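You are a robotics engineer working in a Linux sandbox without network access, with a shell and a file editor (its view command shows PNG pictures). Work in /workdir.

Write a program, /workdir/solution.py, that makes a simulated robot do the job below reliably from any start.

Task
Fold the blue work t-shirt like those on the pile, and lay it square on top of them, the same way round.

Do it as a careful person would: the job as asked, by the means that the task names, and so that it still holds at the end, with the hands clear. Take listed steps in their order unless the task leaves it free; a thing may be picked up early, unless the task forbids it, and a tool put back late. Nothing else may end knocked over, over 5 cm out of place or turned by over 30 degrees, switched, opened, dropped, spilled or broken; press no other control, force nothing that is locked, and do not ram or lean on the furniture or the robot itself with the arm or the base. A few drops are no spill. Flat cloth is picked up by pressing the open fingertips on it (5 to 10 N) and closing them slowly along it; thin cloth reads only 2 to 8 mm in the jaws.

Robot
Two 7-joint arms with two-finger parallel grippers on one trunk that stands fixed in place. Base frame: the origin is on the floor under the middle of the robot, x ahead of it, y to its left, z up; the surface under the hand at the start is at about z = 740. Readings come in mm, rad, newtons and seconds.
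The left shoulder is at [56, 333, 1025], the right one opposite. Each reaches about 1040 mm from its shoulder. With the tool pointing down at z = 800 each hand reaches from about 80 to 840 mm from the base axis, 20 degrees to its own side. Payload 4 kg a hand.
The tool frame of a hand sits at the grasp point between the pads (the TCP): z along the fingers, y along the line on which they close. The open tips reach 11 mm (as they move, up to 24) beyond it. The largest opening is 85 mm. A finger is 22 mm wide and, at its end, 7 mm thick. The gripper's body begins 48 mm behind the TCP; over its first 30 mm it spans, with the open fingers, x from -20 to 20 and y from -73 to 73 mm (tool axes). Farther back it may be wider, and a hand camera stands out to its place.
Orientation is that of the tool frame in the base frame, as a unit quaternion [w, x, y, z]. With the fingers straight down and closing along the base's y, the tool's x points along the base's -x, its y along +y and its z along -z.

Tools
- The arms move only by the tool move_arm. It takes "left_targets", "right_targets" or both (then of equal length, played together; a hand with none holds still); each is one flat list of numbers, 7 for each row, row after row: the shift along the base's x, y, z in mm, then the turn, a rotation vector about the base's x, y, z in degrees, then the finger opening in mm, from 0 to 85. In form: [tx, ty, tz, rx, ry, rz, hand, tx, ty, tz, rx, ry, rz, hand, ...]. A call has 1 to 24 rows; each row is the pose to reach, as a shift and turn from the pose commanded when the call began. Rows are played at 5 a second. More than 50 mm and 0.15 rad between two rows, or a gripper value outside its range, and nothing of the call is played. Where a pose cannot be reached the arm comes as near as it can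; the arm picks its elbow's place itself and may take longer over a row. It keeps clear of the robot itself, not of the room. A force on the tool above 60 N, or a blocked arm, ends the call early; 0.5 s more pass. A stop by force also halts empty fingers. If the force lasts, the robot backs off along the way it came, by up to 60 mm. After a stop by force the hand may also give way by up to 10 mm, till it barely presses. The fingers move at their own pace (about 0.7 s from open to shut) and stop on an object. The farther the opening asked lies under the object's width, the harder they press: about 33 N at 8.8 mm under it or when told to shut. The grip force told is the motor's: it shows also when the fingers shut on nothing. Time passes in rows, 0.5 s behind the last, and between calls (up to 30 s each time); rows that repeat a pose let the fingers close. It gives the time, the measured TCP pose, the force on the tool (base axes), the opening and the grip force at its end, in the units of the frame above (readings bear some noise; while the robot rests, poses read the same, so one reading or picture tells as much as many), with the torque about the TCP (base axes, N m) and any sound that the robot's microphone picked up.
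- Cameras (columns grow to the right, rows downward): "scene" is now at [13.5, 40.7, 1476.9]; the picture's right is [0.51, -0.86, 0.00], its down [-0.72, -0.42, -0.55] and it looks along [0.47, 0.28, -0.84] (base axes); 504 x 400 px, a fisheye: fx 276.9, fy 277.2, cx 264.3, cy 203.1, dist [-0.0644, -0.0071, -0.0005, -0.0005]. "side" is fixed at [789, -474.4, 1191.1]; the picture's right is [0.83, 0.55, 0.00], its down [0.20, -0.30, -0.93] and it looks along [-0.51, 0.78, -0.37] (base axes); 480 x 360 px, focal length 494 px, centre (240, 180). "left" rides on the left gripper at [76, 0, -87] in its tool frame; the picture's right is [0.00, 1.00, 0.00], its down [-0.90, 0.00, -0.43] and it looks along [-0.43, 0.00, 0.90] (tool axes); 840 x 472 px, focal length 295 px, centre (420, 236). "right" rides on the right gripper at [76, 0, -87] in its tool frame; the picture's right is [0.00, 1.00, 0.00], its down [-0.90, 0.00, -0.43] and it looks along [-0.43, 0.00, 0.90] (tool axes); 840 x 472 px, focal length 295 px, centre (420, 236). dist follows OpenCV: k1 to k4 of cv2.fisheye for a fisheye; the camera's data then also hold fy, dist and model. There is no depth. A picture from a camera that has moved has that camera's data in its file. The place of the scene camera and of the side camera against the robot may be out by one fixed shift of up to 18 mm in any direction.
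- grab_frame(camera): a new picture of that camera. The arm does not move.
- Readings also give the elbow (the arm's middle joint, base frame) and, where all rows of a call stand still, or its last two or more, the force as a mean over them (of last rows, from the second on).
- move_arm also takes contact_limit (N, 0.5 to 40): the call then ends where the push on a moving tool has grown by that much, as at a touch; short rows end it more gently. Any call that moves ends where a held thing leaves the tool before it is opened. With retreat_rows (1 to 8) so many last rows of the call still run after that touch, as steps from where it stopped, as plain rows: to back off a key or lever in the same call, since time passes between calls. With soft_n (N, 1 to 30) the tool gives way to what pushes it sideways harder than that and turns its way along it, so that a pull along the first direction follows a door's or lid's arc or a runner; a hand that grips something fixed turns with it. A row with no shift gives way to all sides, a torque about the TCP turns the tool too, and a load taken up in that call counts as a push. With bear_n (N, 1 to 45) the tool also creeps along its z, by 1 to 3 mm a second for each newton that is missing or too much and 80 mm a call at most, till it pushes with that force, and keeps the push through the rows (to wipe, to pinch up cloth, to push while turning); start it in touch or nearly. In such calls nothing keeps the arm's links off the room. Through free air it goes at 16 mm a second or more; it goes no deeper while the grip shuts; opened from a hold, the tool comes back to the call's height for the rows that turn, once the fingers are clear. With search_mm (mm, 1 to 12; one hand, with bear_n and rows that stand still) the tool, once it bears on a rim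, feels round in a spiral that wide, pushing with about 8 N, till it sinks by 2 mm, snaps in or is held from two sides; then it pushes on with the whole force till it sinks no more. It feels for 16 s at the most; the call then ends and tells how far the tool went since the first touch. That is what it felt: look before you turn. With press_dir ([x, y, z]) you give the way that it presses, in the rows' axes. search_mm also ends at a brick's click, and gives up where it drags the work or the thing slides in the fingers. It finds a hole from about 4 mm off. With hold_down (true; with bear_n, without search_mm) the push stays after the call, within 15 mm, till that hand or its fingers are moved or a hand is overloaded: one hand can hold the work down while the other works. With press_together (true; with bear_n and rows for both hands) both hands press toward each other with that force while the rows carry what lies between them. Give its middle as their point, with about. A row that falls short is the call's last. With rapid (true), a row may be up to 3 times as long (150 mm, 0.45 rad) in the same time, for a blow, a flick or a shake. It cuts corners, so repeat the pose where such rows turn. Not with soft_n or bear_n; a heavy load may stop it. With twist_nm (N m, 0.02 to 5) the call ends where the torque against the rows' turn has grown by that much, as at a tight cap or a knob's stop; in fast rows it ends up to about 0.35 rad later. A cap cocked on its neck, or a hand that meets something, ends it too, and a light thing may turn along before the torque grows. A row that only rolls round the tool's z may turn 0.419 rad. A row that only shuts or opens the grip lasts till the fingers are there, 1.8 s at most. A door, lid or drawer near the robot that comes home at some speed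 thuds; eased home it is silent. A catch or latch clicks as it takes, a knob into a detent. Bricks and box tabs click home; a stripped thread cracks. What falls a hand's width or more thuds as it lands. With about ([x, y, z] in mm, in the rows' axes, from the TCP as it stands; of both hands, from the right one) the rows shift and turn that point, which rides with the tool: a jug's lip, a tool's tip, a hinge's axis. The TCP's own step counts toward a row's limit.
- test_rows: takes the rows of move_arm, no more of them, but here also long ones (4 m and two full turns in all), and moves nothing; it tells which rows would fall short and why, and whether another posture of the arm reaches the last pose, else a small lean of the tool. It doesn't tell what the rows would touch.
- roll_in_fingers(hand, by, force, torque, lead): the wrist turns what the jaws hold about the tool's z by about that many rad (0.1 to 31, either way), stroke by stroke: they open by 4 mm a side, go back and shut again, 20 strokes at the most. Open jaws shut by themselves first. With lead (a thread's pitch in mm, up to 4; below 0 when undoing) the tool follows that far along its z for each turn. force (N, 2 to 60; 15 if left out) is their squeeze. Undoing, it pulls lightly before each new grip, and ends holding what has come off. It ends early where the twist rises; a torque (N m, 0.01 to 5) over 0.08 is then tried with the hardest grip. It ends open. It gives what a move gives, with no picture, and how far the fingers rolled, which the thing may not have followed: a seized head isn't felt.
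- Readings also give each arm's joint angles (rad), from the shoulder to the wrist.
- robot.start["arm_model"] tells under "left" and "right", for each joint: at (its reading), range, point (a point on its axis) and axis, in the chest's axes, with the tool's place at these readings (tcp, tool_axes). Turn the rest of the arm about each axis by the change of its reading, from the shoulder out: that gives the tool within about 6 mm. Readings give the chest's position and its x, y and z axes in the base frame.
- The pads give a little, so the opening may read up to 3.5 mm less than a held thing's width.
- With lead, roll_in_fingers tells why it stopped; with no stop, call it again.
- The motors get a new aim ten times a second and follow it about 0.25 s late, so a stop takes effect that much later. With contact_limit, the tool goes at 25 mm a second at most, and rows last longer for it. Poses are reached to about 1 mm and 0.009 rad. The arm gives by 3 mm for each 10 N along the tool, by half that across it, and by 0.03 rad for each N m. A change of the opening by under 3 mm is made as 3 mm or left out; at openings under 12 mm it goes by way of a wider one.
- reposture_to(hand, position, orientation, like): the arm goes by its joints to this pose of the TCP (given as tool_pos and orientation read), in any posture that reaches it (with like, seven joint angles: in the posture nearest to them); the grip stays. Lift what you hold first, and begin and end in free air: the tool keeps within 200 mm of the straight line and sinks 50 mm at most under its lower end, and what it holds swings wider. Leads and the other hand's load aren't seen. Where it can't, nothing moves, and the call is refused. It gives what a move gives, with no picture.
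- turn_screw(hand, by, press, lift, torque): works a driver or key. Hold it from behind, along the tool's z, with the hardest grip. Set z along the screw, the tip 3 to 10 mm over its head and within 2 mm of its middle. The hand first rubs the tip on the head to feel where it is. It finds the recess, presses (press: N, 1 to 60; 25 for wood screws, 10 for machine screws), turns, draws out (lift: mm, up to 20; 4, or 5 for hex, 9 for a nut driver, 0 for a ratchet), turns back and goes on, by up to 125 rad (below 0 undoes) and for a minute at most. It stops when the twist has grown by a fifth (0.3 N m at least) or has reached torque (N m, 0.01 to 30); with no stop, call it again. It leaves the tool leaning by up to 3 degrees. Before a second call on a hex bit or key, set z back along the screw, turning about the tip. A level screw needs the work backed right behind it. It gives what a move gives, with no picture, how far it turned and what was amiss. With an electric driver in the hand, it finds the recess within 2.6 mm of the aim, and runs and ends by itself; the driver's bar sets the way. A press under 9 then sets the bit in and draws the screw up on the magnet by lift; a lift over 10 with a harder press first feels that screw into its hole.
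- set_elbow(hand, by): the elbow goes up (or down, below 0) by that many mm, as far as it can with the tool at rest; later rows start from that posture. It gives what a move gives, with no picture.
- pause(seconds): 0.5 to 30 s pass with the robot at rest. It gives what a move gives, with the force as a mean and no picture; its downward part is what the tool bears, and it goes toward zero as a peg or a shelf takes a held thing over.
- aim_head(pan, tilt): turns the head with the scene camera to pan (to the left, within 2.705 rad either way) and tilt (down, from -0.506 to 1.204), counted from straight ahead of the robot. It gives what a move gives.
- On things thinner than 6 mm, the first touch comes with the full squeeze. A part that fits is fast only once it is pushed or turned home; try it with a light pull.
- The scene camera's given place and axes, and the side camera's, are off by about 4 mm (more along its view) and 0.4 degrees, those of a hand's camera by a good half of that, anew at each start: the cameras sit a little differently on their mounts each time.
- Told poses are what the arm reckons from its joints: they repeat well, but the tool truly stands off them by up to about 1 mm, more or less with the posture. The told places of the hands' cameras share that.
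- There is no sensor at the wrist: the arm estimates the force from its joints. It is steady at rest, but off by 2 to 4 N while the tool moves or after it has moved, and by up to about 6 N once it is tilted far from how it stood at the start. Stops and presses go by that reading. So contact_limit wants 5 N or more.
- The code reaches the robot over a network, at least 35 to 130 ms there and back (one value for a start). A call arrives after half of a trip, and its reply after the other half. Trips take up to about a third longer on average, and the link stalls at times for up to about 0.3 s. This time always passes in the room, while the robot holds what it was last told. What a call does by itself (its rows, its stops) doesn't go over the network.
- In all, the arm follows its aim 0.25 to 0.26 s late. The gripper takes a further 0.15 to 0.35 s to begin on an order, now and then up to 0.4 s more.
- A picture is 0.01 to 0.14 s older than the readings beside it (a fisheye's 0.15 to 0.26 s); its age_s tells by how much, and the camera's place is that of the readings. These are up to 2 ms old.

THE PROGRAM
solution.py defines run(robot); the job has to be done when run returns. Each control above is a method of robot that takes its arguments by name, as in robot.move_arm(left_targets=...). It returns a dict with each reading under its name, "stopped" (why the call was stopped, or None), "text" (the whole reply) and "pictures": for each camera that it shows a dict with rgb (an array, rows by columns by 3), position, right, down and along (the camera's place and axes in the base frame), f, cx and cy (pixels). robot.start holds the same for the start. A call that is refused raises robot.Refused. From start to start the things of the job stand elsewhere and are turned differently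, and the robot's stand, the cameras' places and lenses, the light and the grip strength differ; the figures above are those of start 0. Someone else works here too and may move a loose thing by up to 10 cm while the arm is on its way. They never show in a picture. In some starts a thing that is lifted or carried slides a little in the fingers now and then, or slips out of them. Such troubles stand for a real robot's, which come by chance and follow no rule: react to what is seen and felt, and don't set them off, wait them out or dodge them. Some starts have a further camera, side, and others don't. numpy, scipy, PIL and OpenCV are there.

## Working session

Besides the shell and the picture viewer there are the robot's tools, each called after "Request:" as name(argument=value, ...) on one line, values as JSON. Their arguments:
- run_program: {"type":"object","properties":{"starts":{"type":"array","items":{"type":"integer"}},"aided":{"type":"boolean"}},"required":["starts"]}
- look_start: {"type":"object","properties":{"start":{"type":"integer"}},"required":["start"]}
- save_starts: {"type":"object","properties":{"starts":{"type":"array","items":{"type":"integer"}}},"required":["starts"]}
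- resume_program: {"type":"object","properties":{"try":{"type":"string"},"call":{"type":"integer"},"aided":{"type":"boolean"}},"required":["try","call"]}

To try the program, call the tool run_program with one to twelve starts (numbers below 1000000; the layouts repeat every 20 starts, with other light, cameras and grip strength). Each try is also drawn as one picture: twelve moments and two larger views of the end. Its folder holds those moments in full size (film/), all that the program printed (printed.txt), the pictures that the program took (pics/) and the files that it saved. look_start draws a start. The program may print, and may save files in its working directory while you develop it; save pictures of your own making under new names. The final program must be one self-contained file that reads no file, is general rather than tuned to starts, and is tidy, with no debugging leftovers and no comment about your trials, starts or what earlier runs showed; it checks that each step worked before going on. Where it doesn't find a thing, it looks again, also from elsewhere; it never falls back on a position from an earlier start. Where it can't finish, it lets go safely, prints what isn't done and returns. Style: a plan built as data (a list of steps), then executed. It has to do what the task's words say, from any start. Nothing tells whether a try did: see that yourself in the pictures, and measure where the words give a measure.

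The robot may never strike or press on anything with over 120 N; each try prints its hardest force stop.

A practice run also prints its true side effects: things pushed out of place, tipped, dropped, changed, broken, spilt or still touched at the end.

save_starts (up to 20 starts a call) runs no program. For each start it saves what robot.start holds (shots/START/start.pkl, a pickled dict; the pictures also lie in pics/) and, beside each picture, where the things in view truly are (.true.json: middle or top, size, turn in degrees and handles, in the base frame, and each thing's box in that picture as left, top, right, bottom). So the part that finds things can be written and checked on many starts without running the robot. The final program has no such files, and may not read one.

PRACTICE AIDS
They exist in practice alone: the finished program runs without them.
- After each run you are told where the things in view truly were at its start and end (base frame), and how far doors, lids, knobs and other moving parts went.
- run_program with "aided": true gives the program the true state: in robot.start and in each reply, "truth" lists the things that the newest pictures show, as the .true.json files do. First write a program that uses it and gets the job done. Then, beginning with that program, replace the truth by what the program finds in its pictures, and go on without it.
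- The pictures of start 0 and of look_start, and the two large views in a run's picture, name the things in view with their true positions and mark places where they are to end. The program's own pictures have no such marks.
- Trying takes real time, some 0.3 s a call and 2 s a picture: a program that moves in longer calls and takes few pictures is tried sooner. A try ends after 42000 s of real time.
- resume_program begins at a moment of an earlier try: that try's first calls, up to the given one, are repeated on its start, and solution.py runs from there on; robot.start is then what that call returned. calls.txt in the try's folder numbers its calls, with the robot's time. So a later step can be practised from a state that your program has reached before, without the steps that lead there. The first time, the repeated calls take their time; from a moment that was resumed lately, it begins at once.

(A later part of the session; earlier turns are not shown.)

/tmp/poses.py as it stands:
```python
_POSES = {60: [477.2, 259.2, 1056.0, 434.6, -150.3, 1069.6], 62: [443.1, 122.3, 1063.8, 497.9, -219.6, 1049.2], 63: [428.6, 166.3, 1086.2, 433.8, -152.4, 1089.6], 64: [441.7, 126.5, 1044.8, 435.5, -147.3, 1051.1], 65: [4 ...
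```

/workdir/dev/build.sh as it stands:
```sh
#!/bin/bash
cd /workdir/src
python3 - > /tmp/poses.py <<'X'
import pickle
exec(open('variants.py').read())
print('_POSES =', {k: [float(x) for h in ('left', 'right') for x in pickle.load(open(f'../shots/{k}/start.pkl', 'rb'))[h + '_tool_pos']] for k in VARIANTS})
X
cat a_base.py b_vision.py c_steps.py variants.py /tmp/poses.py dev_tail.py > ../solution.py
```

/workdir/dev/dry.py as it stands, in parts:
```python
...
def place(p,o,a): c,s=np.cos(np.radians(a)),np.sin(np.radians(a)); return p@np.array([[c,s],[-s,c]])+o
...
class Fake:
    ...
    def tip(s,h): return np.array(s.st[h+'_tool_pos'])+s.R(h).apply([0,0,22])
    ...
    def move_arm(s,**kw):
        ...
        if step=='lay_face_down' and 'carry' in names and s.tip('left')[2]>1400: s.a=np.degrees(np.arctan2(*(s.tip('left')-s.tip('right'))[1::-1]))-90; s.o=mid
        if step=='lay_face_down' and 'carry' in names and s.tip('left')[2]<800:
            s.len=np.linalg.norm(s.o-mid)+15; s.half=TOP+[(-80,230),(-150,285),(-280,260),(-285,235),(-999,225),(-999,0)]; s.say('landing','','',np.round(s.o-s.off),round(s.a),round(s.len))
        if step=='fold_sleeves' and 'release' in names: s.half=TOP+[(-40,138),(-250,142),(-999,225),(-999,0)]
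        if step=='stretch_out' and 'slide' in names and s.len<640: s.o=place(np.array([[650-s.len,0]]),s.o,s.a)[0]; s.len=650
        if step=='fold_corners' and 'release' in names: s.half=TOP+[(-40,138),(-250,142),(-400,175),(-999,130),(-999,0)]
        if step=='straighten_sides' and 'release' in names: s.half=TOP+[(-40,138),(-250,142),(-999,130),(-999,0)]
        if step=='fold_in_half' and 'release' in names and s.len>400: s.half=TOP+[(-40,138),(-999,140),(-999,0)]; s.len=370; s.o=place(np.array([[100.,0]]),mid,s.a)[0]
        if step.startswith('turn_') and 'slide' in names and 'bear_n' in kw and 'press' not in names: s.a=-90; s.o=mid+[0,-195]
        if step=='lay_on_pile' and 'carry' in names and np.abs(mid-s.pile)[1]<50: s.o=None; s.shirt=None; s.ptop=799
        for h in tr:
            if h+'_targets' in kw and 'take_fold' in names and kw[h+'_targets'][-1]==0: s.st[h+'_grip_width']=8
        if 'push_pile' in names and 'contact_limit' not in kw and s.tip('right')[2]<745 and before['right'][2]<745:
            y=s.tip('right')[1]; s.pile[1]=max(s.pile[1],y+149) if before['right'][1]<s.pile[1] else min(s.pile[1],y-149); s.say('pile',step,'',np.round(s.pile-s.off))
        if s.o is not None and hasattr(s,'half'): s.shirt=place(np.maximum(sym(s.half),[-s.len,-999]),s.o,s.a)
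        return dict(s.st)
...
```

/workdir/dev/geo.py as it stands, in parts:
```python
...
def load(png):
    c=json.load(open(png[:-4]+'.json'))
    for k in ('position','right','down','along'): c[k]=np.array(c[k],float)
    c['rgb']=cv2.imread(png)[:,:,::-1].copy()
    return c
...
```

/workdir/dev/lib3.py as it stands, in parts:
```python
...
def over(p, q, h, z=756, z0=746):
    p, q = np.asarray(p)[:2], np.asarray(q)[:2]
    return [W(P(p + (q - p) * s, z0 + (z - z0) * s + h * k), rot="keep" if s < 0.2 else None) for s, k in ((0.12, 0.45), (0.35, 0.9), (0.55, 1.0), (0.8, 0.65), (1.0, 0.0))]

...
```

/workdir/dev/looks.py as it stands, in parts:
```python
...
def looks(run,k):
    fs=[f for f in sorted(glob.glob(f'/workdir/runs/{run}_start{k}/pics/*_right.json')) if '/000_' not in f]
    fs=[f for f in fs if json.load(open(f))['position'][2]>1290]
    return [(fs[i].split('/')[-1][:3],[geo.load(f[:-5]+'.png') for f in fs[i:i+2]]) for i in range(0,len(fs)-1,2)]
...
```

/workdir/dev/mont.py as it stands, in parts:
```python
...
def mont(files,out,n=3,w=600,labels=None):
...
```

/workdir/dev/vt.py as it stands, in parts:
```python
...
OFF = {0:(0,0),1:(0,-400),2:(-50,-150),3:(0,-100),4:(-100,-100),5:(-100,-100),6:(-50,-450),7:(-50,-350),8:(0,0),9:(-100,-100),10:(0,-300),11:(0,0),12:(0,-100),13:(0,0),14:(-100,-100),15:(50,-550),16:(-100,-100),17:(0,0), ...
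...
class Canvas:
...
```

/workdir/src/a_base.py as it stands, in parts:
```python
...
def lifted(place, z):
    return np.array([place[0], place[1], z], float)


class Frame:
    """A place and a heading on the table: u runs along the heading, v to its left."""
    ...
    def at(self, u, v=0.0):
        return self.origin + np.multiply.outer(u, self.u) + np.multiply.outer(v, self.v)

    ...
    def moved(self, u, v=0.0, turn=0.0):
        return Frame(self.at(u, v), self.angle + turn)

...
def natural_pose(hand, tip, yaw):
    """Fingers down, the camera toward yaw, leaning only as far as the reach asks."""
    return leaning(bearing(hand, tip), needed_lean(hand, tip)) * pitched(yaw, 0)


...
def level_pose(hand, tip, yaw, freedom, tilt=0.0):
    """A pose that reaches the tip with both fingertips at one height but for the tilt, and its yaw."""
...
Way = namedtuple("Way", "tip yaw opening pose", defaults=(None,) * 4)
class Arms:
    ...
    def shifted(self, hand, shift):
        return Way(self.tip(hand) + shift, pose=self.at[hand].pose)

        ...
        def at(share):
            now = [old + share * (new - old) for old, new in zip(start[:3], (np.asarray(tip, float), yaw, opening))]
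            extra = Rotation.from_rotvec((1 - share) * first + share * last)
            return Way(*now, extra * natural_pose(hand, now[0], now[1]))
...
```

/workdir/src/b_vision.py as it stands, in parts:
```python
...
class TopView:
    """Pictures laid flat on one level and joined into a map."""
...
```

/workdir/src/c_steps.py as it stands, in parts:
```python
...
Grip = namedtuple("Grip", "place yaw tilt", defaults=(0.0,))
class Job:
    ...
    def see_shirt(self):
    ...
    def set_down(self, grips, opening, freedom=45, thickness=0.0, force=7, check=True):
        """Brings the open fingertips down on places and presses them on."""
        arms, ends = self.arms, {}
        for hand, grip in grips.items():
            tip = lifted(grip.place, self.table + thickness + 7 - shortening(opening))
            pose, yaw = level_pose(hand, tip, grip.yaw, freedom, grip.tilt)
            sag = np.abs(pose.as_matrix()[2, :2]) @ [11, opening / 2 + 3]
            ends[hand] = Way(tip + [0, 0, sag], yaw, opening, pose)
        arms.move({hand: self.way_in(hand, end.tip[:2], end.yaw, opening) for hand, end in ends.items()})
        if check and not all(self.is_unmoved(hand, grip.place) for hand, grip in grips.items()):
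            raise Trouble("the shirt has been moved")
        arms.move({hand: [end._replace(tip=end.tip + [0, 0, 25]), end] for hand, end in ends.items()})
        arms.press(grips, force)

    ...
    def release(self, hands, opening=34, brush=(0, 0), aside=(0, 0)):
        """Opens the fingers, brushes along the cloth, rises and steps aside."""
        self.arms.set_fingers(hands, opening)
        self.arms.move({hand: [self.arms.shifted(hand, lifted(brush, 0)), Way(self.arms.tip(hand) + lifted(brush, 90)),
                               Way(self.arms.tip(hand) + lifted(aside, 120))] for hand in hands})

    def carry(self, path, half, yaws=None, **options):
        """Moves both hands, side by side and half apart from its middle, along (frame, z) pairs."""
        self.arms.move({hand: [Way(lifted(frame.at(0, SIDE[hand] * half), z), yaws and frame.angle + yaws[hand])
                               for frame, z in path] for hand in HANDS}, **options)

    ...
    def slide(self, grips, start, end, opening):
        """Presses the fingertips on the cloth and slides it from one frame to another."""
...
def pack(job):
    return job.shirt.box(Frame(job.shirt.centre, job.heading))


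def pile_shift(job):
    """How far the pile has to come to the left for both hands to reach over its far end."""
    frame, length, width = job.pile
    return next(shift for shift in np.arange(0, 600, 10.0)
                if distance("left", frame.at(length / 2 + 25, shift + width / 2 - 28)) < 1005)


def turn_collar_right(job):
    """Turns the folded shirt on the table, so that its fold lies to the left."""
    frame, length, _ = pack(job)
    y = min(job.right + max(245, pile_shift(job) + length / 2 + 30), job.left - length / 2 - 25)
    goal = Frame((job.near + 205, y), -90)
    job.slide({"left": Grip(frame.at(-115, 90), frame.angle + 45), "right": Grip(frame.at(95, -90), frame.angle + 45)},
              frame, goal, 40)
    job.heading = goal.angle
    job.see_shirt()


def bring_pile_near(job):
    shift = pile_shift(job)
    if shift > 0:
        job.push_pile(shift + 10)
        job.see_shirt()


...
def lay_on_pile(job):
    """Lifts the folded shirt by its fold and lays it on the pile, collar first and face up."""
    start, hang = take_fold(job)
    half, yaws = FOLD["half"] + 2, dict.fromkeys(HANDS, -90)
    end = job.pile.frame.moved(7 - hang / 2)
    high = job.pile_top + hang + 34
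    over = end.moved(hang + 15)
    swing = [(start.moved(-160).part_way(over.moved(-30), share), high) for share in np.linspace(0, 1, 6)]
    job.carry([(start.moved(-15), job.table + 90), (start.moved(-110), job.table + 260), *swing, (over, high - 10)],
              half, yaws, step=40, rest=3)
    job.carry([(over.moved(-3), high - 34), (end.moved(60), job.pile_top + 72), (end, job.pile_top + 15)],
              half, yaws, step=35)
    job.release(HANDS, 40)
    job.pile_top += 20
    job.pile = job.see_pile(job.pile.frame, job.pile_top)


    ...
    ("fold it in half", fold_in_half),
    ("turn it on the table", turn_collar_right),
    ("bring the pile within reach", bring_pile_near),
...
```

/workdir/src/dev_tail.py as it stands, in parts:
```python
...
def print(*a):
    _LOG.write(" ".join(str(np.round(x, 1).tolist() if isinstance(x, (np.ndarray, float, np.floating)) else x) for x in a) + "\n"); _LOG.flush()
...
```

```bash
cd /workdir; python3 - <<'X'
c=open('src/c_steps.py').read()
c=c.replace("[self.arms.shifted(hand, lifted(brush, 0)), Way(self.arms.tip(hand) + lifted(brush, 90)),\n                               Way(self.arms.tip(hand) + lifted(aside, 120))] for hand in hands})",
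"[Way(self.arms.tip(hand) + lifted(shift, z)) for shift, z in\n                               ((brush, 0), (brush, 85), (aside, 120))] for hand in hands})")
old=c[c.index('def turn_collar_right(job):'):c.index('def bring_pile_near(job):')]
new='''def turn_round(job):
    """Turns the folded shirt on the table, a quarter at a time, till its collar lies toward the robot."""
    y = min(job.right + max(255, pile_shift(job) + 215), job.left - 255)
    for goal, left, right in ((Frame((job.near + 250, y), -90), (-115, 90), (95, -90)),
                              (Frame((job.near + 170, y), -180), (-115, -90), (95, 90))):
        if job.heading > goal.angle + 20:
            frame = pack(job).frame
            job.slide({"left": Grip(frame.at(*left), 45), "right": Grip(frame.at(*right), 45)}, frame, goal, 40)
            job.heading = goal.angle
            job.see_shirt()


'''
c=c.replace(old,new).replace('("turn it on the table", turn_collar_right)','("turn it round on the table", turn_round)')
old=c[c.index('    swing = [(start.moved(-160)'):c.index('    job.carry([(over.moved(-3)')]
new='''    job.carry([(start.moved(-10), job.table + 90), (start.moved(-60), job.table + 260), (start.moved(-60), high),
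               (over.moved(-10), high), (over, high - 10)], half, yaws, step=40, rest=3)
'''
c=c.replace(old,new)
open('src/c_steps.py','w').write(c)
y=open('dev/dry.py').read()
y=y.replace("s.a=-90; s.o=mid+[0,-195]","s.a=-90 if s.a>-45 else -180; s.o=place(np.array([[195.,0]]),mid,s.a)[0]")
open('dev/dry.py','w').write(y)
X
bash dev/build.sh; python3 dev/dry.py 60 62 63 64 65 68 1 6 19 15
```

```text
layout 60
    landing   [955.   4.] -4 642
    close fold_in_half  130
    close lay_on_pile  124
   t 232
done
layout 62
    landing   [955.   4.] -4 642
    close fold_in_half  124
    close lay_on_pile  124
   t 239
done
layout 63
    landing   [955.   4.] -4 642
    close fold_in_half  128
    close lay_on_pile  124
   t 238
done
layout 64
    landing   [955.   4.] -4 616
    close fold_in_half  135
    close lay_on_pile  124
   t 236
done
layout 65
    landing   [955.   4.] -4 616
    close fold_in_half  123
    close lay_on_pile  124
   t 237
done
layout 68
    landing   [956.   5.] -4 642
    close fold_in_half  130
    close lay_on_pile  124
   t 230
done
layout 1
    landing   [856.  35.] -1 540
    reach turn_round left 699 786 [ 570. -266.  777.]
    pile bring_pile_near  [ 481. -153.]
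    close lay_on_pile  132
    pile put_pile_back  [ 481. -350.]
   t 306
done
layout 6
    landing   [875.  35.] -1 560
    reach turn_round left 699 816 [ 564. -315.  777.]
    pile bring_pile_near  [ 481. -144.]
    close lay_on_pile  131
    pile put_pile_back  [ 481. -350.]
   t 312
done
layout 19
    landing   [896.  25.] -2 580
    reach turn_round left 699 826 [ 573. -321.  777.]
    pile bring_pile_near  [ 481. -173.]
    close lay_on_pile  126
    pile put_pile_back  [ 481. -350.]
   t 310
done
layout 15
    lean open_by_sleeves left 33
    landing   [756. 125.] 0 440
    reach fold_in_half left 700 726 [ 838. -305.  890.]
    reach turn_round left 699 864 [ 614. -333.  777.]
    lean turn_round right 30
    pile bring_pile_near  [481. -47.]
   t 285
trouble: the shirt is not to be seen
not done: bring the pile within reach; lay the shirt on the pile; put the pile back in its place
```

```bash
cd /workdir; python3 - <<'X'
c=open('src/c_steps.py').read()
c=c.replace("            pose, yaw = level_pose(hand, tip, grip.yaw, freedom, grip.tilt)\n","            pose, yaw = (level_pose(hand, tip, grip.yaw, freedom, grip.tilt) if freedom\n                         else (natural_pose(hand, tip, grip.yaw), grip.yaw))\n")
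open('src/c_steps.py','w').write(c)
X
bash dev/build.sh; python3 dev/dry.py 60 6
```

```text
layout 60
    landing   [955.   4.] -4 642
    close fold_in_half  130
    close lay_on_pile  124
   t 232
done
layout 6
    landing   [875.  35.] -1 560
    pile bring_pile_near  [ 481. -144.]
    close lay_on_pile  131
    pile put_pile_back  [ 481. -350.]
   t 312
done
```

Request:
run_program(starts=[60,62,63,64,65,68], aided=true)

```text
start 60: the program ran to its end; ended at 336 s after 153 calls; force stops 0; side effects: none; picture: runs/023_start60/film.png
truly, at the start (base frame, mm): blue work t-shirt middle [571.0, 43.0, 777.0], its own corners (two of the hem, then the upper outer ends) [[466.0, 22.0, 742.0], [571.0, 77.0, 742.0], [502.0, 172.0, 741.0], [513.0, -3.0, 741.0]], the middle of its top edge [696.0, 123.0, 742.0], 14% lying open; folded blue t-shirt middle [481.0, -352.0, 769.0], turned -89.0 degrees; folded blue t-shirt middle [498.0, -347.0, 749.0], turned -91.0 degrees; brush pot middle [636.0, 495.0, 765.0], turned -90.0 degrees; pot brush middle [734.0, 505.0, 802.0], turned -90.0 degrees; red towel middle [483.0, 597.0, 767.0], its own corners [[453.0, 618.0, 745.0], [409.0, 495.0, 745.0], [559.0, 553.0, 768.0], [577.0, 714.0, 741.0]], 25% lying open
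truly, at the end (base frame, mm): blue work t-shirt middle [448.0, -362.0, 791.0], its own corners (two of the hem, then the upper outer ends) [[495.0, -250.0, 784.0], [524.0, -422.0, 786.0], [545.0, -457.0, 792.0], [555.0, -280.0, 782.0]], the middle of its top edge [671.0, -379.0, 778.0], 36% lying open; red towel middle [483.0, 597.0, 767.0], its own corners [[453.0, 618.0, 745.0], [409.0, 495.0, 745.0], [559.0, 553.0, 768.0], [577.0, 714.0, 741.0]], 25% lying open; steel tray middle [447.0, 587.0, 752.0], turned -90.0 degrees; pot funnel middle [620.0, 673.0, 762.0], turned -90.0 degrees; pot strainer middle [620.0, 591.0, 760.0], turned -90.0 degrees

start 62: the program ran to its end; ended at 345 s after 165 calls; force stops 0; side effects: none; picture: runs/023_start62/film.png
truly, at the start (base frame, mm): blue work t-shirt middle [539.0, -83.0, 777.0], its own corners (two of the hem, then the upper outer ends) [[453.0, -147.0, 742.0], [525.0, -53.0, 742.0], [421.0, 4.0, 741.0], [506.0, -150.0, 741.0]], the middle of its top edge [617.0, 43.0, 742.0], 14% lying open; folded blue t-shirt middle [431.0, -502.0, 769.0], turned -89.0 degrees; brush pot middle [586.0, 345.0, 765.0], turned -90.0 degrees; folded blue t-shirt middle [448.0, -497.0, 749.0], turned -91.0 degrees; pot brush middle [684.0, 355.0, 802.0], turned -90.0 degrees; red towel middle [432.0, 447.0, 767.0], its own corners [[403.0, 468.0, 745.0], [359.0, 345.0, 745.0], [509.0, 403.0, 768.0], [527.0, 565.0, 741.0]], 25% lying open
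truly, at the end (base frame, mm): blue work t-shirt middle [413.0, -505.0, 793.0], its own corners (two of the hem, then the upper outer ends) [[537.0, -409.0, 793.0], [498.0, -590.0, 783.0], [504.0, -619.0, 780.0], [503.0, -416.0, 800.0]], the middle of its top edge [620.0, -504.0, 778.0], 33% lying open; red towel middle [432.0, 447.0, 767.0], its own corners [[403.0, 468.0, 745.0], [359.0, 345.0, 745.0], [509.0, 403.0, 768.0], [527.0, 565.0, 741.0]], 25% lying open; pot funnel middle [570.0, 523.0, 762.0], turned -90.0 degrees; steel tray middle [397.0, 437.0, 752.0], turned -90.0 degrees; pot strainer middle [570.0, 441.0, 760.0], turned -90.0 degrees

start 63: the program ran to its end; ended at 323 s after 156 calls; force stops 0; side effects: none; picture: runs/023_start63/film.png
truly, at the start (base frame, mm): blue work t-shirt middle [559.0, -32.0, 777.0], its own corners (two of the hem, then the upper outer ends) [[462.0, -76.0, 742.0], [552.0, 1.0, 742.0], [463.0, 78.0, 741.0], [512.0, -90.0, 741.0]], the middle of its top edge [662.0, 74.0, 742.0], 14% lying open; folded blue t-shirt middle [481.0, -452.0, 769.0], turned -89.0 degrees
truly, at the end (base frame, mm): blue work t-shirt middle [438.0, -452.0, 790.0], its own corners (two of the hem, then the upper outer ends) [[471.0, -311.0, 778.0], [492.0, -536.0, 796.0], [539.0, -547.0, 781.0], [529.0, -307.0, 769.0]], the middle of its top edge [663.0, -444.0, 781.0], 36% lying open; red towel middle [482.0, 497.0, 767.0], its own corners [[453.0, 518.0, 745.0], [409.0, 395.0, 745.0], [559.0, 453.0, 768.0], [577.0, 615.0, 741.0]], 25% lying open; steel tray middle [447.0, 487.0, 752.0], turned -90.0 degrees; pot funnel middle [620.0, 573.0, 762.0], turned -90.0 degrees; pot strainer middle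 [620.0, 491.0, 760.0], turned -90.0 degrees

start 64: the program ran to its end; ended at 366 s after 179 calls; force stops 0; side effects: none; picture: runs/023_start64/film.png
truly, at the start (base frame, mm): blue work t-shirt middle [431.0, -21.0, 777.0], its own corners (two of the hem, then the upper outer ends) [[344.0, -82.0, 742.0], [418.0, 11.0, 742.0], [317.0, 70.0, 741.0], [397.0, -86.0, 741.0]], the middle of its top edge [513.0, 103.0, 742.0], 14% lying open; brush pot middle [536.0, 395.0, 765.0], turned -90.0 degrees; pot brush middle [634.0, 405.0, 802.0], turned -90.0 degrees; folded blue t-shirt middle [381.0, -452.0, 769.0], turned -89.0 degrees; folded blue t-shirt middle [398.0, -447.0, 749.0], turned -91.0 degrees; brush block middle [634.0, 405.0, 753.0], turned -90.0 degrees
truly, at the end (base frame, mm): blue work t-shirt middle [328.0, -457.0, 789.0], its own corners (two of the hem, then the upper outer ends) [[318.0, -309.0, 779.0], [374.0, -557.0, 794.0], [402.0, -494.0, 783.0], [452.0, -273.0, 741.0]], the middle of its top edge [537.0, -529.0, 807.0], 36% lying open; planet gear middle [352.0, -656.0, 762.0], turned -90.0 degrees; folded blue t-shirt middle [380.0, -452.0, 769.0], turned -89.0 degrees; folded blue t-shirt middle [398.0, -447.0, 749.0], turned -91.0 degrees; ring gear middle [487.0, -686.0, 775.0], turned -90.0 degrees; carrier plate middle [477.0, -867.0, 762.0], turned -90.0 degrees; gear kit board middle [462.0, -882.0, 753.0], turned -90.0 degrees

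start 65: the program ran to its end; ended at 301 s after 151 calls; force stops 0; side effects: none; picture: runs/023_start65/film.png
truly, at the start (base frame, mm): blue work t-shirt middle [483.0, 57.0, 777.0], its own corners (two of the hem, then the upper outer ends) [[392.0, 1.0, 742.0], [472.0, 88.0, 742.0], [374.0, 154.0, 741.0], [444.0, -7.0, 741.0]], the middle of its top edge [572.0, 175.0, 742.0], 14% lying open; folded blue t-shirt middle [381.0, -452.0, 769.0], turned -89.0 degrees; folded blue t-shirt middle [398.0, -447.0, 749.0], turned -91.0 degrees; pot brush middle [634.0, 405.0, 802.0], turned -90.0 degrees; brush pot middle [536.0, 395.0, 765.0], turned -90.0 degrees
truly, at the end (base frame, mm): blue work t-shirt middle [360.0, -456.0, 790.0], its own corners (two of the hem, then the upper outer ends) [[453.0, -322.0, 782.0], [431.0, -614.0, 767.0], [465.0, -572.0, 789.0], [456.0, -381.0, 782.0]], the middle of its top edge [573.0, -445.0, 768.0], 35% lying open; planet gear middle [352.0, -656.0, 762.0], turned -90.0 degrees; folded blue t-shirt middle [381.0, -452.0, 769.0], turned -89.0 degrees; folded blue t-shirt middle [398.0, -447.0, 749.0], turned -91.0 degrees; planet gear middle [352.0, -723.0, 762.0], turned -79.0 degrees; planet gear middle [352.0, -790.0, 762.0], turned -68.0 degrees; ring gear middle [487.0, -686.0, 775.0], turned -90.0 degrees; flanged bush middle [350.0, -854.0, 761.0], turned -90.0 degrees; thrust collar middle [350.0, -912.0, 756.0], turned -90.0 degrees; carrier plate middle [477.0, -867.0, 762.0], turned -90.0 degrees; gear kit board middle [462.0, -882.0, 753.0], turned -90.0 degrees

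start 68: the program ran to its end; ended at 296 s after 141 calls; force stops 0; side effects: none; picture: runs/023_start68/film.png
truly, at the start (base frame, mm): blue work t-shirt middle [603.0, 128.0, 777.0], its own corners (two of the hem, then the upper outer ends) [[511.0, 75.0, 742.0], [593.0, 160.0, 742.0], [498.0, 229.0, 741.0], [563.0, 66.0, 741.0]], the middle of its top edge [697.0, 243.0, 742.0], 14% lying open; folded blue t-shirt middle [481.0, -352.0, 769.0], turned -89.0 degrees; folded blue t-shirt middle [498.0, -347.0, 749.0], turned -91.0 degrees; brush pot middle [636.0, 495.0, 765.0], turned -90.0 degrees; pot brush middle [734.0, 505.0, 802.0], turned -90.0 degrees; red towel middle [482.0, 597.0, 767.0], its own corners [[453.0, 618.0, 745.0], [409.0, 495.0, 745.0], [559.0, 553.0, 768.0], [577.0, 715.0, 741.0]], 25% lying open; steel tray middle [447.0, 587.0, 752.0], turned -90.0 degrees; pot strainer middle [620.0, 591.0, 760.0], turned -90.0 degrees; brush block middle [734.0, 505.0, 753.0], turned -90.0 degrees
truly, at the end (base frame, mm): blue work t-shirt middle [435.0, -350.0, 792.0], its own corners (two of the hem, then the upper outer ends) [[524.0, -271.0, 792.0], [535.0, -417.0, 793.0], [526.0, -447.0, 801.0], [521.0, -288.0, 796.0]], the middle of its top edge [642.0, -328.0, 781.0], 31% lying open; red towel middle [482.0, 597.0, 767.0], its own corners [[453.0, 618.0, 745.0], [409.0, 495.0, 745.0], [559.0, 553.0, 768.0], [577.0, 715.0, 741.0]], 25% lying open; steel tray middle [447.0, 587.0, 752.0], turned -90.0 degrees; pot funnel middle [620.0, 673.0, 762.0], turned -90.0 degrees; pot strainer middle [620.0, 591.0, 760.0], turned -90.0 degrees
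```

```bash
cd /workdir; cat > dev/ends.py <<'X'
# usage: ends.py RUN width start...  : the last pack on the table and the end on the pile, in the T frame
exec(open('/workdir/dev/looks.py').read().split("if __name__")[0])
run,w=sys.argv[1],int(sys.argv[2]); ims=[];lab=[]
for a in sys.argv[3:]:
    r,k=(a.split('_') if '_' in a else (run,a)); k=int(k); dx,dy=OFF[k%20]; L=looks(r,k)
    name,P=L[-1]
    v=TopView(P,795); c=Canvas(v.rgb,220+dx,740+dx,-572+dy,-132+dy,1.5,0.7)
    im=np.ascontiguousarray(c.im[:,:,::-1]); cv2.rectangle(im,(int((-132+209)*1.5),int((740-667)*1.5)),(int((-132+495)*1.5),int((740-295)*1.5)),(0,255,255),1)
    ims.append(im); lab.append(f'{a}:{name}')
mont(ims,'/workdir/v/m.png',min(len(ims),3),w,lab)
X
python3 dev/ends.py 023 560 60 62 63 64 65 68; for k in 60 62 63 64 65 68; do echo == $k; grep -E "^pack|take_fold\]|lay_on_pile.carry" runs/023_start$k/log.txt | sed -E 's/F \[[^]]*\] //g' | cut -c1-200; done
```

```text
== 60
pack [463.4, 56.5] -175.4 395.0 282.0
143 [lay_on_pile.take_fold] real 9302 t 311.0  | l [635, 168, 751] lean 10 w 8.1 g 24.0 | r [637, -28, 752] lean 10 w 8.1 g 23.8
144 [lay_on_pile.carry] real 9745 t 316.6  | l [678, -242, 1188] lean 50 w 6.9 g 20.7 | r [684, -449, 1187] lean 22 w 7.5 g 21.5
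145 [lay_on_pile.carry] real 9893 t 318.8  | l [689, -242, 1178] lean 50 w 6.9 g 21.4 | r [694, -449, 1176] lean 22 w 7.5 g 21.8
147 [lay_on_pile.carry] real 10210 t 323.1  | l [295, -252, 793] lean 0 w 6.9 g 21.8 | r [300, -459, 791] lean 1 w 8.1 g 23.1
== 62
pack [426.3, -92.9] -177.3 377.0 294.0
155 [lay_on_pile.take_fold] real 9607 t 320.3  | l [584, 14, 752] lean 10 w 8.9 g 19.0 | r [584, -185, 749] lean 11 w 8.1 g 18.7
156 [lay_on_pile.carry] real 10030 t 326.5  | l [632, -395, 1168] lean 62 w 8.1 g 16.2 | r [634, -602, 1171] lean 20 w 7.0 g 16.9
157 [lay_on_pile.carry] real 10177 t 328.6  | l [642, -396, 1159] lean 62 w 8.1 g 16.8 | r [644, -602, 1160] lean 20 w 7.0 g 16.6
159 [lay_on_pile.carry] real 10460 t 332.8  | l [270, -399, 796] lean 11 w 8.9 g 18.0 | r [269, -605, 792] lean 1 w 8.1 g 19.3
== 63
pack [466.0, -42.2] -175.0 394.0 295.0
146 [lay_on_pile.take_fold] real 9281 t 299.4  | l [660, 72, 750] lean 0 w 7.6 g 34.4 | r [664, -122, 748] lean 1 w 5.9 g 28.7
147 [lay_on_pile.carry] real 9718 t 304.8  | l [679, -343, 1184] lean 62 w 7.2 g 32.0 | r [682, -550, 1182] lean 25 w 4.9 g 44.9
148 [lay_on_pile.carry] real 9863 t 306.9  | l [689, -343, 1173] lean 62 w 7.2 g 32.4 | r [692, -551, 1172] lean 25 w 4.9 g 44.5
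150 [lay_on_pile.carry] real 10165 t 310.9  | l [293, -349, 790] lean 5 w 7.2 g 32.4 | r [299, -557, 788] lean 1 w 4.9 g 44.9
== 64
pack [350.0, -40.3] -174.3 378.0 316.0
171 [lay_on_pile.take_fold] real 10574 t 350.0  | l [480, 70, 749] lean 6 w 8.4 g 38.3 | r [512, -124, 751] lean 6 w 10.4 g 38.4
172 [lay_on_pile.carry] real 10874 t 355.4  | l [564, -336, 1172] lean 47 w 8.0 g 36.8 | r [573, -543, 1171] lean 9 w 9.2 g 34.9
173 [lay_on_pile.carry] real 10932 t 356.8  | l [575, -336, 1160] lean 47 w 8.0 g 37.3 | r [583, -542, 1161] lean 8 w 9.2 g 34.8
175 [lay_on_pile.carry] real 11097 t 360.8  | l [199, -349, 792] lean 1 w 8.0 g 37.0 | r [206, -555, 792] lean 2 w 9.7 g 35.3
== 65
pack [369.8, -60.1] -175.0 366.0 293.0
143 [lay_on_pile.take_fold] real 8449 t 283.4  | l [516, 51, 753] lean 12 w 7.5 g 20.5 | r [528, -147, 749] lean 12 w 6.8 g 22.7
144 [lay_on_pile.carry] real 8954 t 289.6  | l [558, -347, 1160] lean 47 w 6.0 g 14.6 | r [564, -550, 1161] lean 7 w 6.5 g 21.3
145 [lay_on_pile.carry] real 9102 t 291.7  | l [568, -346, 1150] lean 47 w 6.0 g 14.9 | r [574, -550, 1150] lean 6 w 6.5 g 21.1
147 [lay_on_pile.carry] real 9414 t 295.5  | l [204, -358, 794] lean 2 w 4.5 g 39.0 | r [208, -562, 791] lean 1 w 6.5 g 21.1
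== 68
pack [467.4, 52.8] -172.2 384.0 284.0
131 [lay_on_pile.take_fold] real 8364 t 273.1  | l [592, 169, 751] lean 12 w 9.6 g 27.8 | r [607, -27, 753] lean 13 w 9.3 g 25.5
132 [lay_on_pile.carry] real 8843 t 278.5  | l [671, -244, 1176] lean 48 w 9.3 g 26.3 | r [679, -446, 1177] lean 19 w 8.7 g 24.0
133 [lay_on_pile.carry] real 8960 t 279.9  | l [682, -243, 1166] lean 48 w 9.3 g 26.1 | r [689, -447, 1168] lean 20 w 8.7 g 24.5
135 [lay_on_pile.carry] real 9324 t 283.9  | l [303, -251, 796] lean 1 w 10.4 g 27.1 | r [307, -456, 793] lean 1 w 8.7 g 24.0
```

View /workdir/v/m.png

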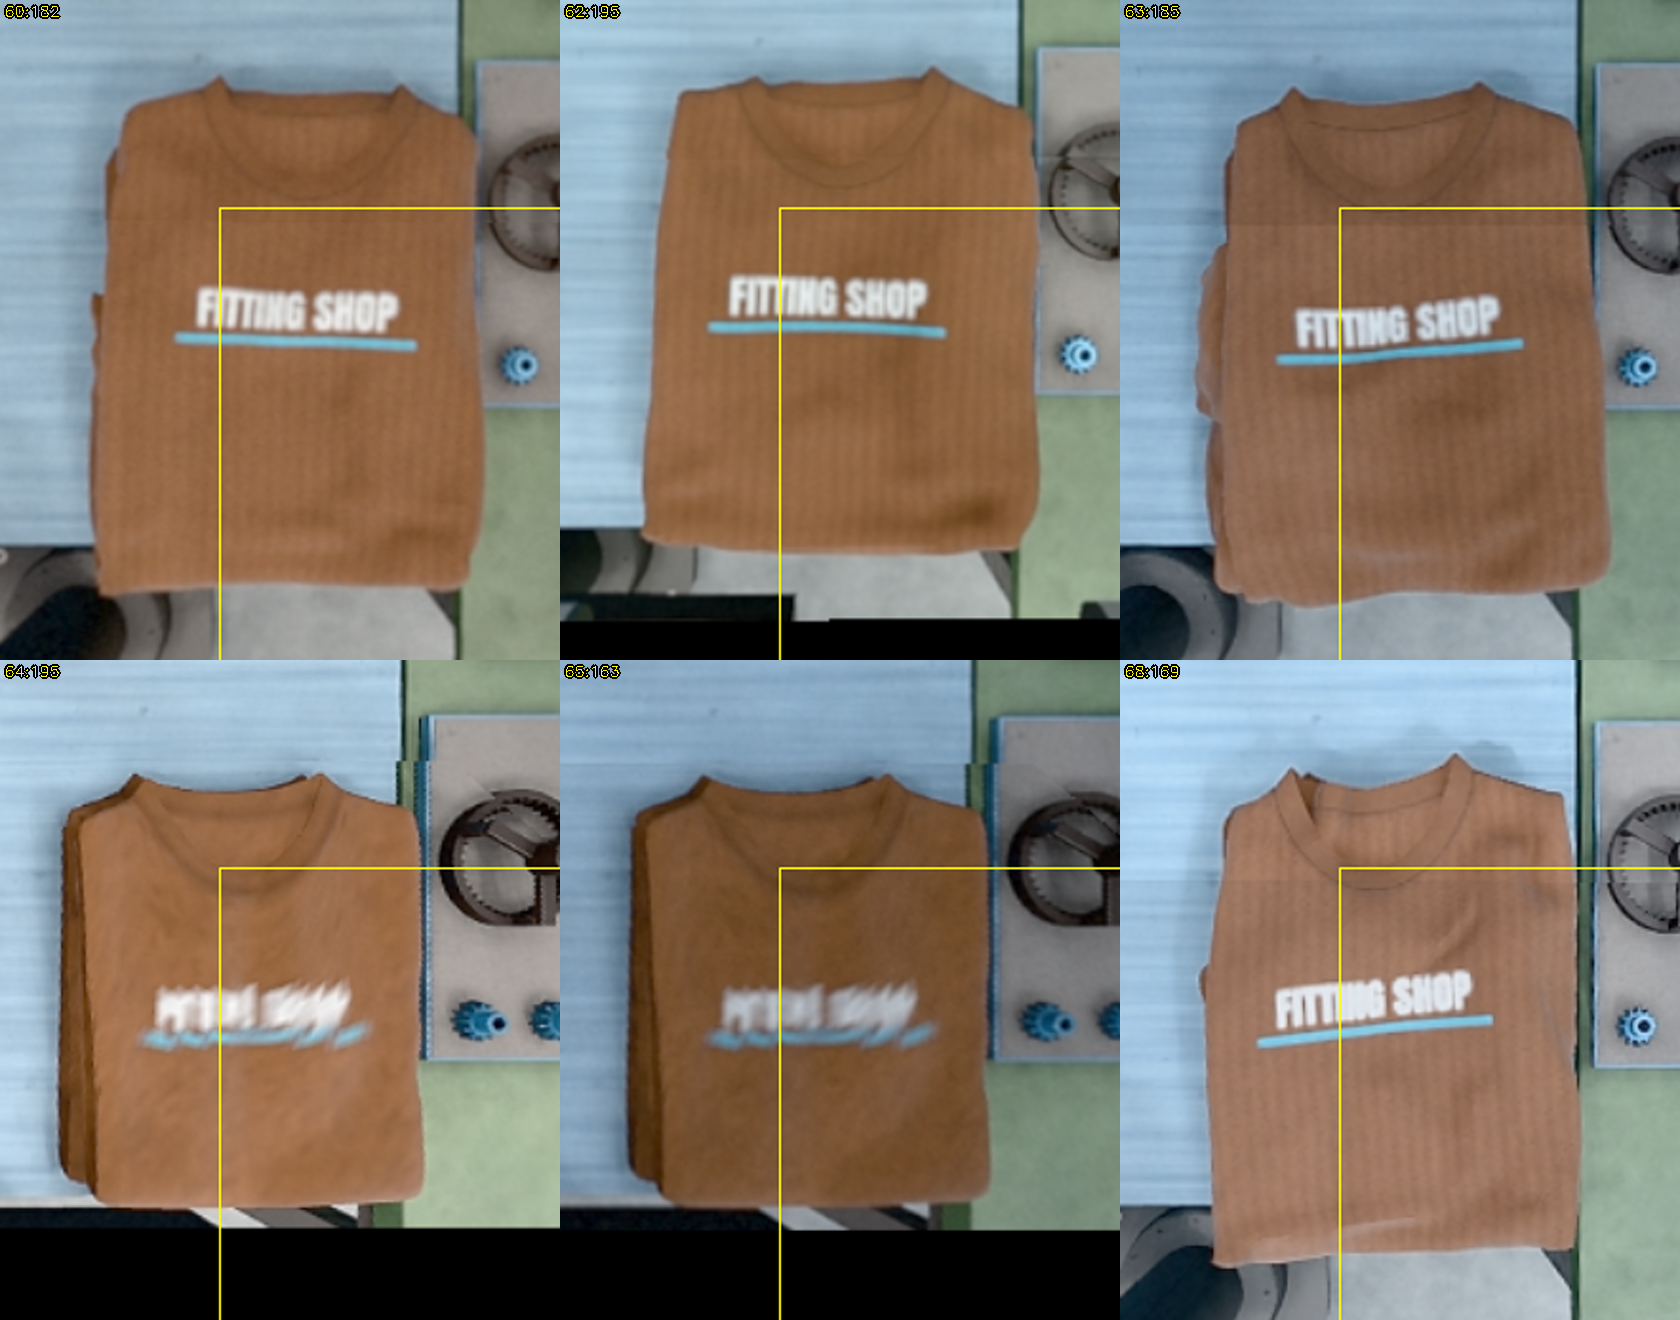

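```bash
cd /workdir; cat dev/vt.py; grep -n "def grid" -A14 dev/geo.py; cat dev/mont.py | head -30; for k in 64 65; do ls runs/023_start$k/pics/*right.json | tail -4 | while read f; do python3 -c "import json,sys; print(sys.argv[1], json.load(open(sys.argv[1]))['position'])" $f; done; tail -12 runs/023_start$k/log.txt | cut -c1-260; done
```

```text
import sys,glob,json; sys.path.insert(0,'/workdir/dev')
import geo; from mont import mont
import os
src=''.join(open('/workdir/src/'+f).read() for f in ('a_base.py','b_vision.py','c_steps.py') if os.path.exists('/workdir/src/'+f))
exec(compile(src,'src','exec'))
OFF = {0:(0,0),1:(0,-400),2:(-50,-150),3:(0,-100),4:(-100,-100),5:(-100,-100),6:(-50,-450),7:(-50,-350),8:(0,0),9:(-100,-100),10:(0,-300),11:(0,0),12:(0,-100),13:(0,0),14:(-100,-100),15:(50,-550),16:(-100,-100),17:(0,0),18:(-100,-400),19:(-100,-450)}
def pics(run,k): return [geo.load(f) for f in sorted(glob.glob(f'/workdir/runs/{run}_start{k}/pics/*_right.png')) if '/000_' not in f]
class Canvas:
    def __init__(s,rgb,x0,x1,y0,y1,res=1.0,gamma=0.8):
        xs=np.arange(x1,x0,-res);ys=np.arange(y1,y0,-res);X,Y=np.meshgrid(xs,ys,indexing='ij')
        o=cv2.remap(np.float32(rgb),np.float32((Y-GRID[0,0,1])/CELL),np.float32((X-GRID[0,0,0])/CELL),cv2.INTER_LINEAR)
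        s.im=np.ascontiguousarray(np.clip(255*(np.maximum(o,0)/255)**gamma,0,255).astype(np.uint8)[:,:,::-1]);s.a=(x1,y1,res)
    def p(s,q): return (int(round((s.a[1]-q[1])/s.a[2])),int(round((s.a[0]-q[0])/s.a[2])))
    def dot(s,q,c=(0,0,255),r=4): cv2.circle(s.im,s.p(q),r,c,-1)
    def line(s,pts,c=(0,255,255),closed=False): cv2.polylines(s.im,[np.int32([s.p(q) for q in pts])],closed,c,1)
    def mask(s,m,c=(0,255,0)):
        for k in cv2.findContours(np.uint8(m),cv2.RETR_LIST,cv2.CHAIN_APPROX_NONE)[0]: s.line(GRID[k[:,0,1],k[:,0,0]],c,True)
21:def grid(im,x0,x1,y0,y1,res=1.0,step=100):
22-    im=np.ascontiguousarray(im[:,:,::-1]);o=im.copy()
23-    for x in range(int(np.ceil(x0/step))*step,int(x1),step):
24-        r=int((x1-x)/res);cv2.line(o,(0,r),(im.shape[1],r),(255,255,255),1)
25-    for y in range(int(np.ceil(y0/step))*step,int(y1),step):
26-        q=int((y1-y)/res);cv2.line(o,(q,0),(q,im.shape[0]),(255,255,255),1)
27-    im=cv2.addWeighted(im,0.75,o,0.25,0)
28-    for x in range(int(np.ceil(x0/step))*step,int(x1),step):
29-        cv2.putText(im,str(x),(2,int((x1-x)/res)-2),0,0.4,(0,255,255),1)
30-    for y in range(int(np.ceil(y0/step))*step,int(y1),step):
31-        cv2.putText(im,str(y),(int((y1-y)/res)+2,im.shape[0]-4),0,0.4,(0,255,255),1)
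32-    return im
import sys,cv2,numpy as np,glob,os
def mont(files,out,n=3,w=600,labels=None):
    ims=[]
    for i,f in enumerate(files):
        im=cv2.imread(f) if isinstance(f,str) else f
        im=cv2.resize(im,(w,int(im.shape[0]*w/im.shape[1])),interpolation=cv2.INTER_AREA if im.shape[1]>w else cv2.INTER_CUBIC)
        lab=labels[i] if labels else (('/'.join(f.split('/')[-3::2])) if isinstance(f,str) else str(i))
        cv2.putText(im,lab,(4,16),0,0.5,(0,0,0),3);cv2.putText(im,lab,(4,16),0,0.5,(0,255,255),1)
        ims.append(im)
    rows=[]
    for k in range(0,len(ims),n):
        r=ims[k:k+n];h=max(i.shape[0] for i in r)
        r=[np.pad(i,((0,h-i.shape[0]),(0,0),(0,0))) for i in r]
        while len(r)<n: r.append(r[0]*0)
        rows.append(np.hstack(r))
    cv2.imwrite(out,np.vstack(rows))
if __name__=='__main__':
    mont(sys.argv[3:],'/workdir/v/m.png',int(sys.argv[1]),int(sys.argv[2]))
runs/023_start64/pics/189_right.json [595.9, -72.0, 964.8]
runs/023_start64/pics/195_right.json [431.3, -16.2, 1320.4]
runs/023_start64/pics/197_right.json [489.3, -16.4, 1365.6]
runs/023_start64/pics/202_right.json [519.7, -199.1, 966.7]
169 [take_fold.set_down] real 10149 t 344.9  | l [479, 72, 741] lean 6 F [1.1, -0.5, -0.3] w 85.3 g 0.1 | r [511, -124, 742] lean 7 F [-0.6, -0.9, -0.1] w 85.3 g 0.0
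170 [take_fold.set_down] real 10217 t 346.1  | l [480, 72, 733] lean 6 F [-0.1, 1.1, 5.8] w 85.5 g 2.0 | r [512, -124, 735] lean 7 F [0.7, -1.4, 4.0] w 85.3 g 1.1
171 [lay_on_pile.take_fold] real 10574 t 350.0  | l [480, 70, 749] lean 6 F [1.6, -2.4, 8.4] w 8.4 g 38.3 | r [512, -124, 751] lean 6 F [-0.7, 0.5, 8.5] w 10.4 g 38.4
172 [lay_on_pile.carry] real 10874 t 355.4  | l [564, -336, 1172] lean 47 F [-0.1, -2.0, -2.0] w 8.0 g 36.8 | r [573, -543, 1171] lean 9 F [-1.0, 2.4, -1.0] w 9.2 g 34.9
173 [lay_on_pile.carry] real 10932 t 356.8  | l [575, -336, 1160] lean 47 F [-0.5, -1.2, -2.8] w 8.0 g 37.3 | r [583, -542, 1161] lean 8 F [-0.4, 1.3, -0.1] w 9.2 g 34.8
175 [lay_on_pile.carry] real 11097 t 360.8  | l [199, -349, 792] lean 1 F [3.7, -1.1, 5.5] w 8.0 g 37.0 | r [206, -555, 792] lean 2 F [7.4, 2.1, 12.0] w 9.7 g 35.3
176 [lay_on_pile.release] real 11178 t 363.8  | l [198, -350, 793] lean 0 F [1.4, -0.5, -1.1] w 40.0 g 0.2 | r [205, -555, 793] lean 3 F [-0.9, -0.5, 0.2] w 40.5 g 0.4
177 [lay_on_pile.release] real 11200 t 365.0  | l [196, -348, 839] lean 2 F [1.3, -0.4, -0.6] w 40.0 g 0.1 | r [204, -555, 873] lean 0 F [0.2, 0.0, 0.2] w 40.5 g 0.1 left hand out of reach, approached as far as the arm can: row 3 (row 3: the arm would meet the
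trouble: an arm did not get through (74 mm short)
178 [run.let_go] real 11212 t 365.7  | l [196, -348, 839] lean 2 F [1.3, -0.5, -0.7] w 40.0 g 0.0 | r [204, -555, 873] lean 0 F [-0.2, 0.0, 0.2] w 40.5 g 0.0
179 [run.let_go] real 11220 t 366.5  | l [197, -348, 859] lean 2 F [0.0, -0.6, -1.7] w 40.0 g 0.1 | r [204, -555, 872] lean 0 F [0.1, 0.2, 0.7] w 40.5 g 0.0
not done: lay the shirt on the pile; put the pile back in its place
runs/023_start65/pics/156_right.json [614.5, -99.2, 965.4]
runs/023_start65/pics/163_right.json [432.0, -37.7, 1320.5]
runs/023_start65/pics/165_right.json [490.5, -37.9, 1365.3]
runs/023_start65/pics/170_right.json [555.5, -221.8, 966.1]
141 [take_fold.set_down] real 8159 t 280.1  | l [536, 53, 753] lean 12 F [-0.2, -0.4, 0.3] w 51.2 g 0.2 | r [548, -145, 752] lean 12 F [0.8, -0.6, -0.9] w 49.2 g 0.0
142 [take_fold.set_down] real 8235 t 281.3  | l [537, 53, 749] lean 12 F [-0.3, -0.5, 0.9] w 51.2 g 0.1 | r [549, -145, 746] lean 12 F [1.0, -1.7, -0.5] w 49.2 g 0.4
143 [lay_on_pile.take_fold] real 8449 t 283.4  | l [516, 51, 753] lean 12 F [3.7, -0.5, 4.0] w 7.5 g 20.5 | r [528, -147, 749] lean 12 F [3.4, -1.1, 3.3] w 6.8 g 22.7
144 [lay_on_pile.carry] real 8954 t 289.6  | l [558, -347, 1160] lean 47 F [-1.3, -2.2, -2.7] w 6.0 g 14.6 | r [564, -550, 1161] lean 7 F [1.0, -0.6, -1.2] w 6.5 g 21.3
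145 [lay_on_pile.carry] real 9102 t 291.7  | l [568, -346, 1150] lean 47 F [-0.5, -1.1, -2.5] w 6.0 g 14.9 | r [574, -550, 1150] lean 6 F [0.6, 0.0, -0.8] w 6.5 g 21.1
147 [lay_on_pile.carry] real 9414 t 295.5  | l [204, -358, 794] lean 2 F [3.2, -0.2, 5.9] w 4.5 g 39.0 | r [208, -562, 791] lean 1 F [5.4, 0.8, 5.8] w 6.5 g 21.1
148 [lay_on_pile.release] real 9625 t 297.8  | l [204, -358, 796] lean 2 F [0.2, -0.4, 0.2] w 40.5 g 0.0 | r [209, -561, 792] lean 1 F [0.4, -0.1, -0.6] w 40.5 g 0.1
149 [lay_on_pile.release] real 9739 t 299.7  | l [200, -357, 839] lean 3 F [0.6, -0.7, -0.6] w 40.5 g 0.1 | r [208, -561, 875] lean 0 F [0.8, -0.5, -1.8] w 40.5 g 0.1 left hand out of reach, approached as far as the arm can: row 3 (row 3: the arm would meet th
trouble: an arm did not get through (74 mm short)
150 [run.let_go] real 9740 t 300.5  | l [200, -357, 839] lean 3 F [0.7, -0.7, -0.9] w 40.5 g 0.1 | r [208, -561, 874] lean 0 F [0.7, -0.5, -1.9] w 40.5 g 0.2
151 [run.let_go] real 9741 t 301.2  | l [200, -356, 861] lean 4 F [-0.7, -0.7, -2.6] w 40.5 g 0.0 | r [208, -561, 874] lean 0 F [0.2, 0.1, -0.8] w 40.5 g 0.1
not done: lay the shirt on the pile; put the pile back in its place
```

```bash
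cd /workdir; grep -E "^[0-9]+ " runs/023_start60/log.txt | awk '{n=$1; name=$2; r=$4; t=$6; if (r-pr>15) printf "%s %s %d %.1f x%.0f; ", n, name, r-pr, t-pt, (r-pr)/(t-pt+0.001); pr=r; pt=t}' | sed 's/\[[a-z_]*\.//g; s/\]//g'
```

```text
28 set_down 82 2.4 x34; 29 set_down 81 1.3 x62; 30 pinch 301 3.8 x79; 31 open_by_sleeves 317 4.7 x67; 32 open_by_sleeves 267 4.2 x64; 33 release 128 2.2 x58; 34 release 89 1.8 x49; 35 take_pictures 65 5.6 x12; 42 set_down 70 2.5 x28; 43 set_down 65 1.2 x54; 44 pinch 494 8.1 x61; 45 carry 290 5.6 x52; 47 carry 53 1.6 x33; 49 carry 282 5.7 x49; 50 carry 41 1.0 x41; 51 release 50 1.5 x33; 52 release 16 2.1 x8; 60 set_down 47 2.5 x19; 61 set_down 59 1.5 x39; 62 pinch 487 9.2 x53; 63 fold_over 137 3.0 x46; 64 release 72 1.4 x51; 65 release 120 2.2 x55; 66 fold_over 146 2.4 x61; 67 release 69 1.3 x53; 68 release 65 2.0 x32; 76 set_down 22 1.7 x13; 77 set_down 61 1.4 x44; 78 pinch 383 8.0 x48; 79 fold_over 135 2.3 x59; 80 release 108 2.3 x47; 81 release 103 2.2 x47; 82 fold_over 149 3.0 x50; 83 release 67 1.5 x45; 84 release 60 2.0 x30; 91 set_down 61 2.2 x28; 92 set_down 58 1.3 x45; 93 pinch 435 8.8 x49; 94 fold_over 112 1.9 x59; 95 release 65 1.3 x50; 96 release 120 3.0 x40; 104 set_down 68 2.5 x27; 105 set_down 77 1.3 x59; 106 pinch 588 8.9 x66; 107 fold_in_half 99 1.5 x66; 108 fold_over 337 5.1 x66; 109 release 128 1.7 x75; 110 release 127 2.4 x53; 118 set_down 66 1.9 x35; 119 set_down 113 1.4 x81; 120 slide 409 4.2 x97; 121 slide 82 1.2 x68; 129 set_down 99 2.6 x38; 130 set_down 98 1.2 x82; 131 slide 426 4.3 x99; 132 slide 74 1.0 x74; 141 set_down 71 2.4 x30; 142 set_down 81 1.3 x62; 143 take_fold 322 3.6 x89; 144 carry 443 5.6 x79; 145 carry 148 2.2 x67; 147 carry 317 4.3 x74; 148 release 205 2.9 x71; 149 release 138 2.3 x60; 
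```

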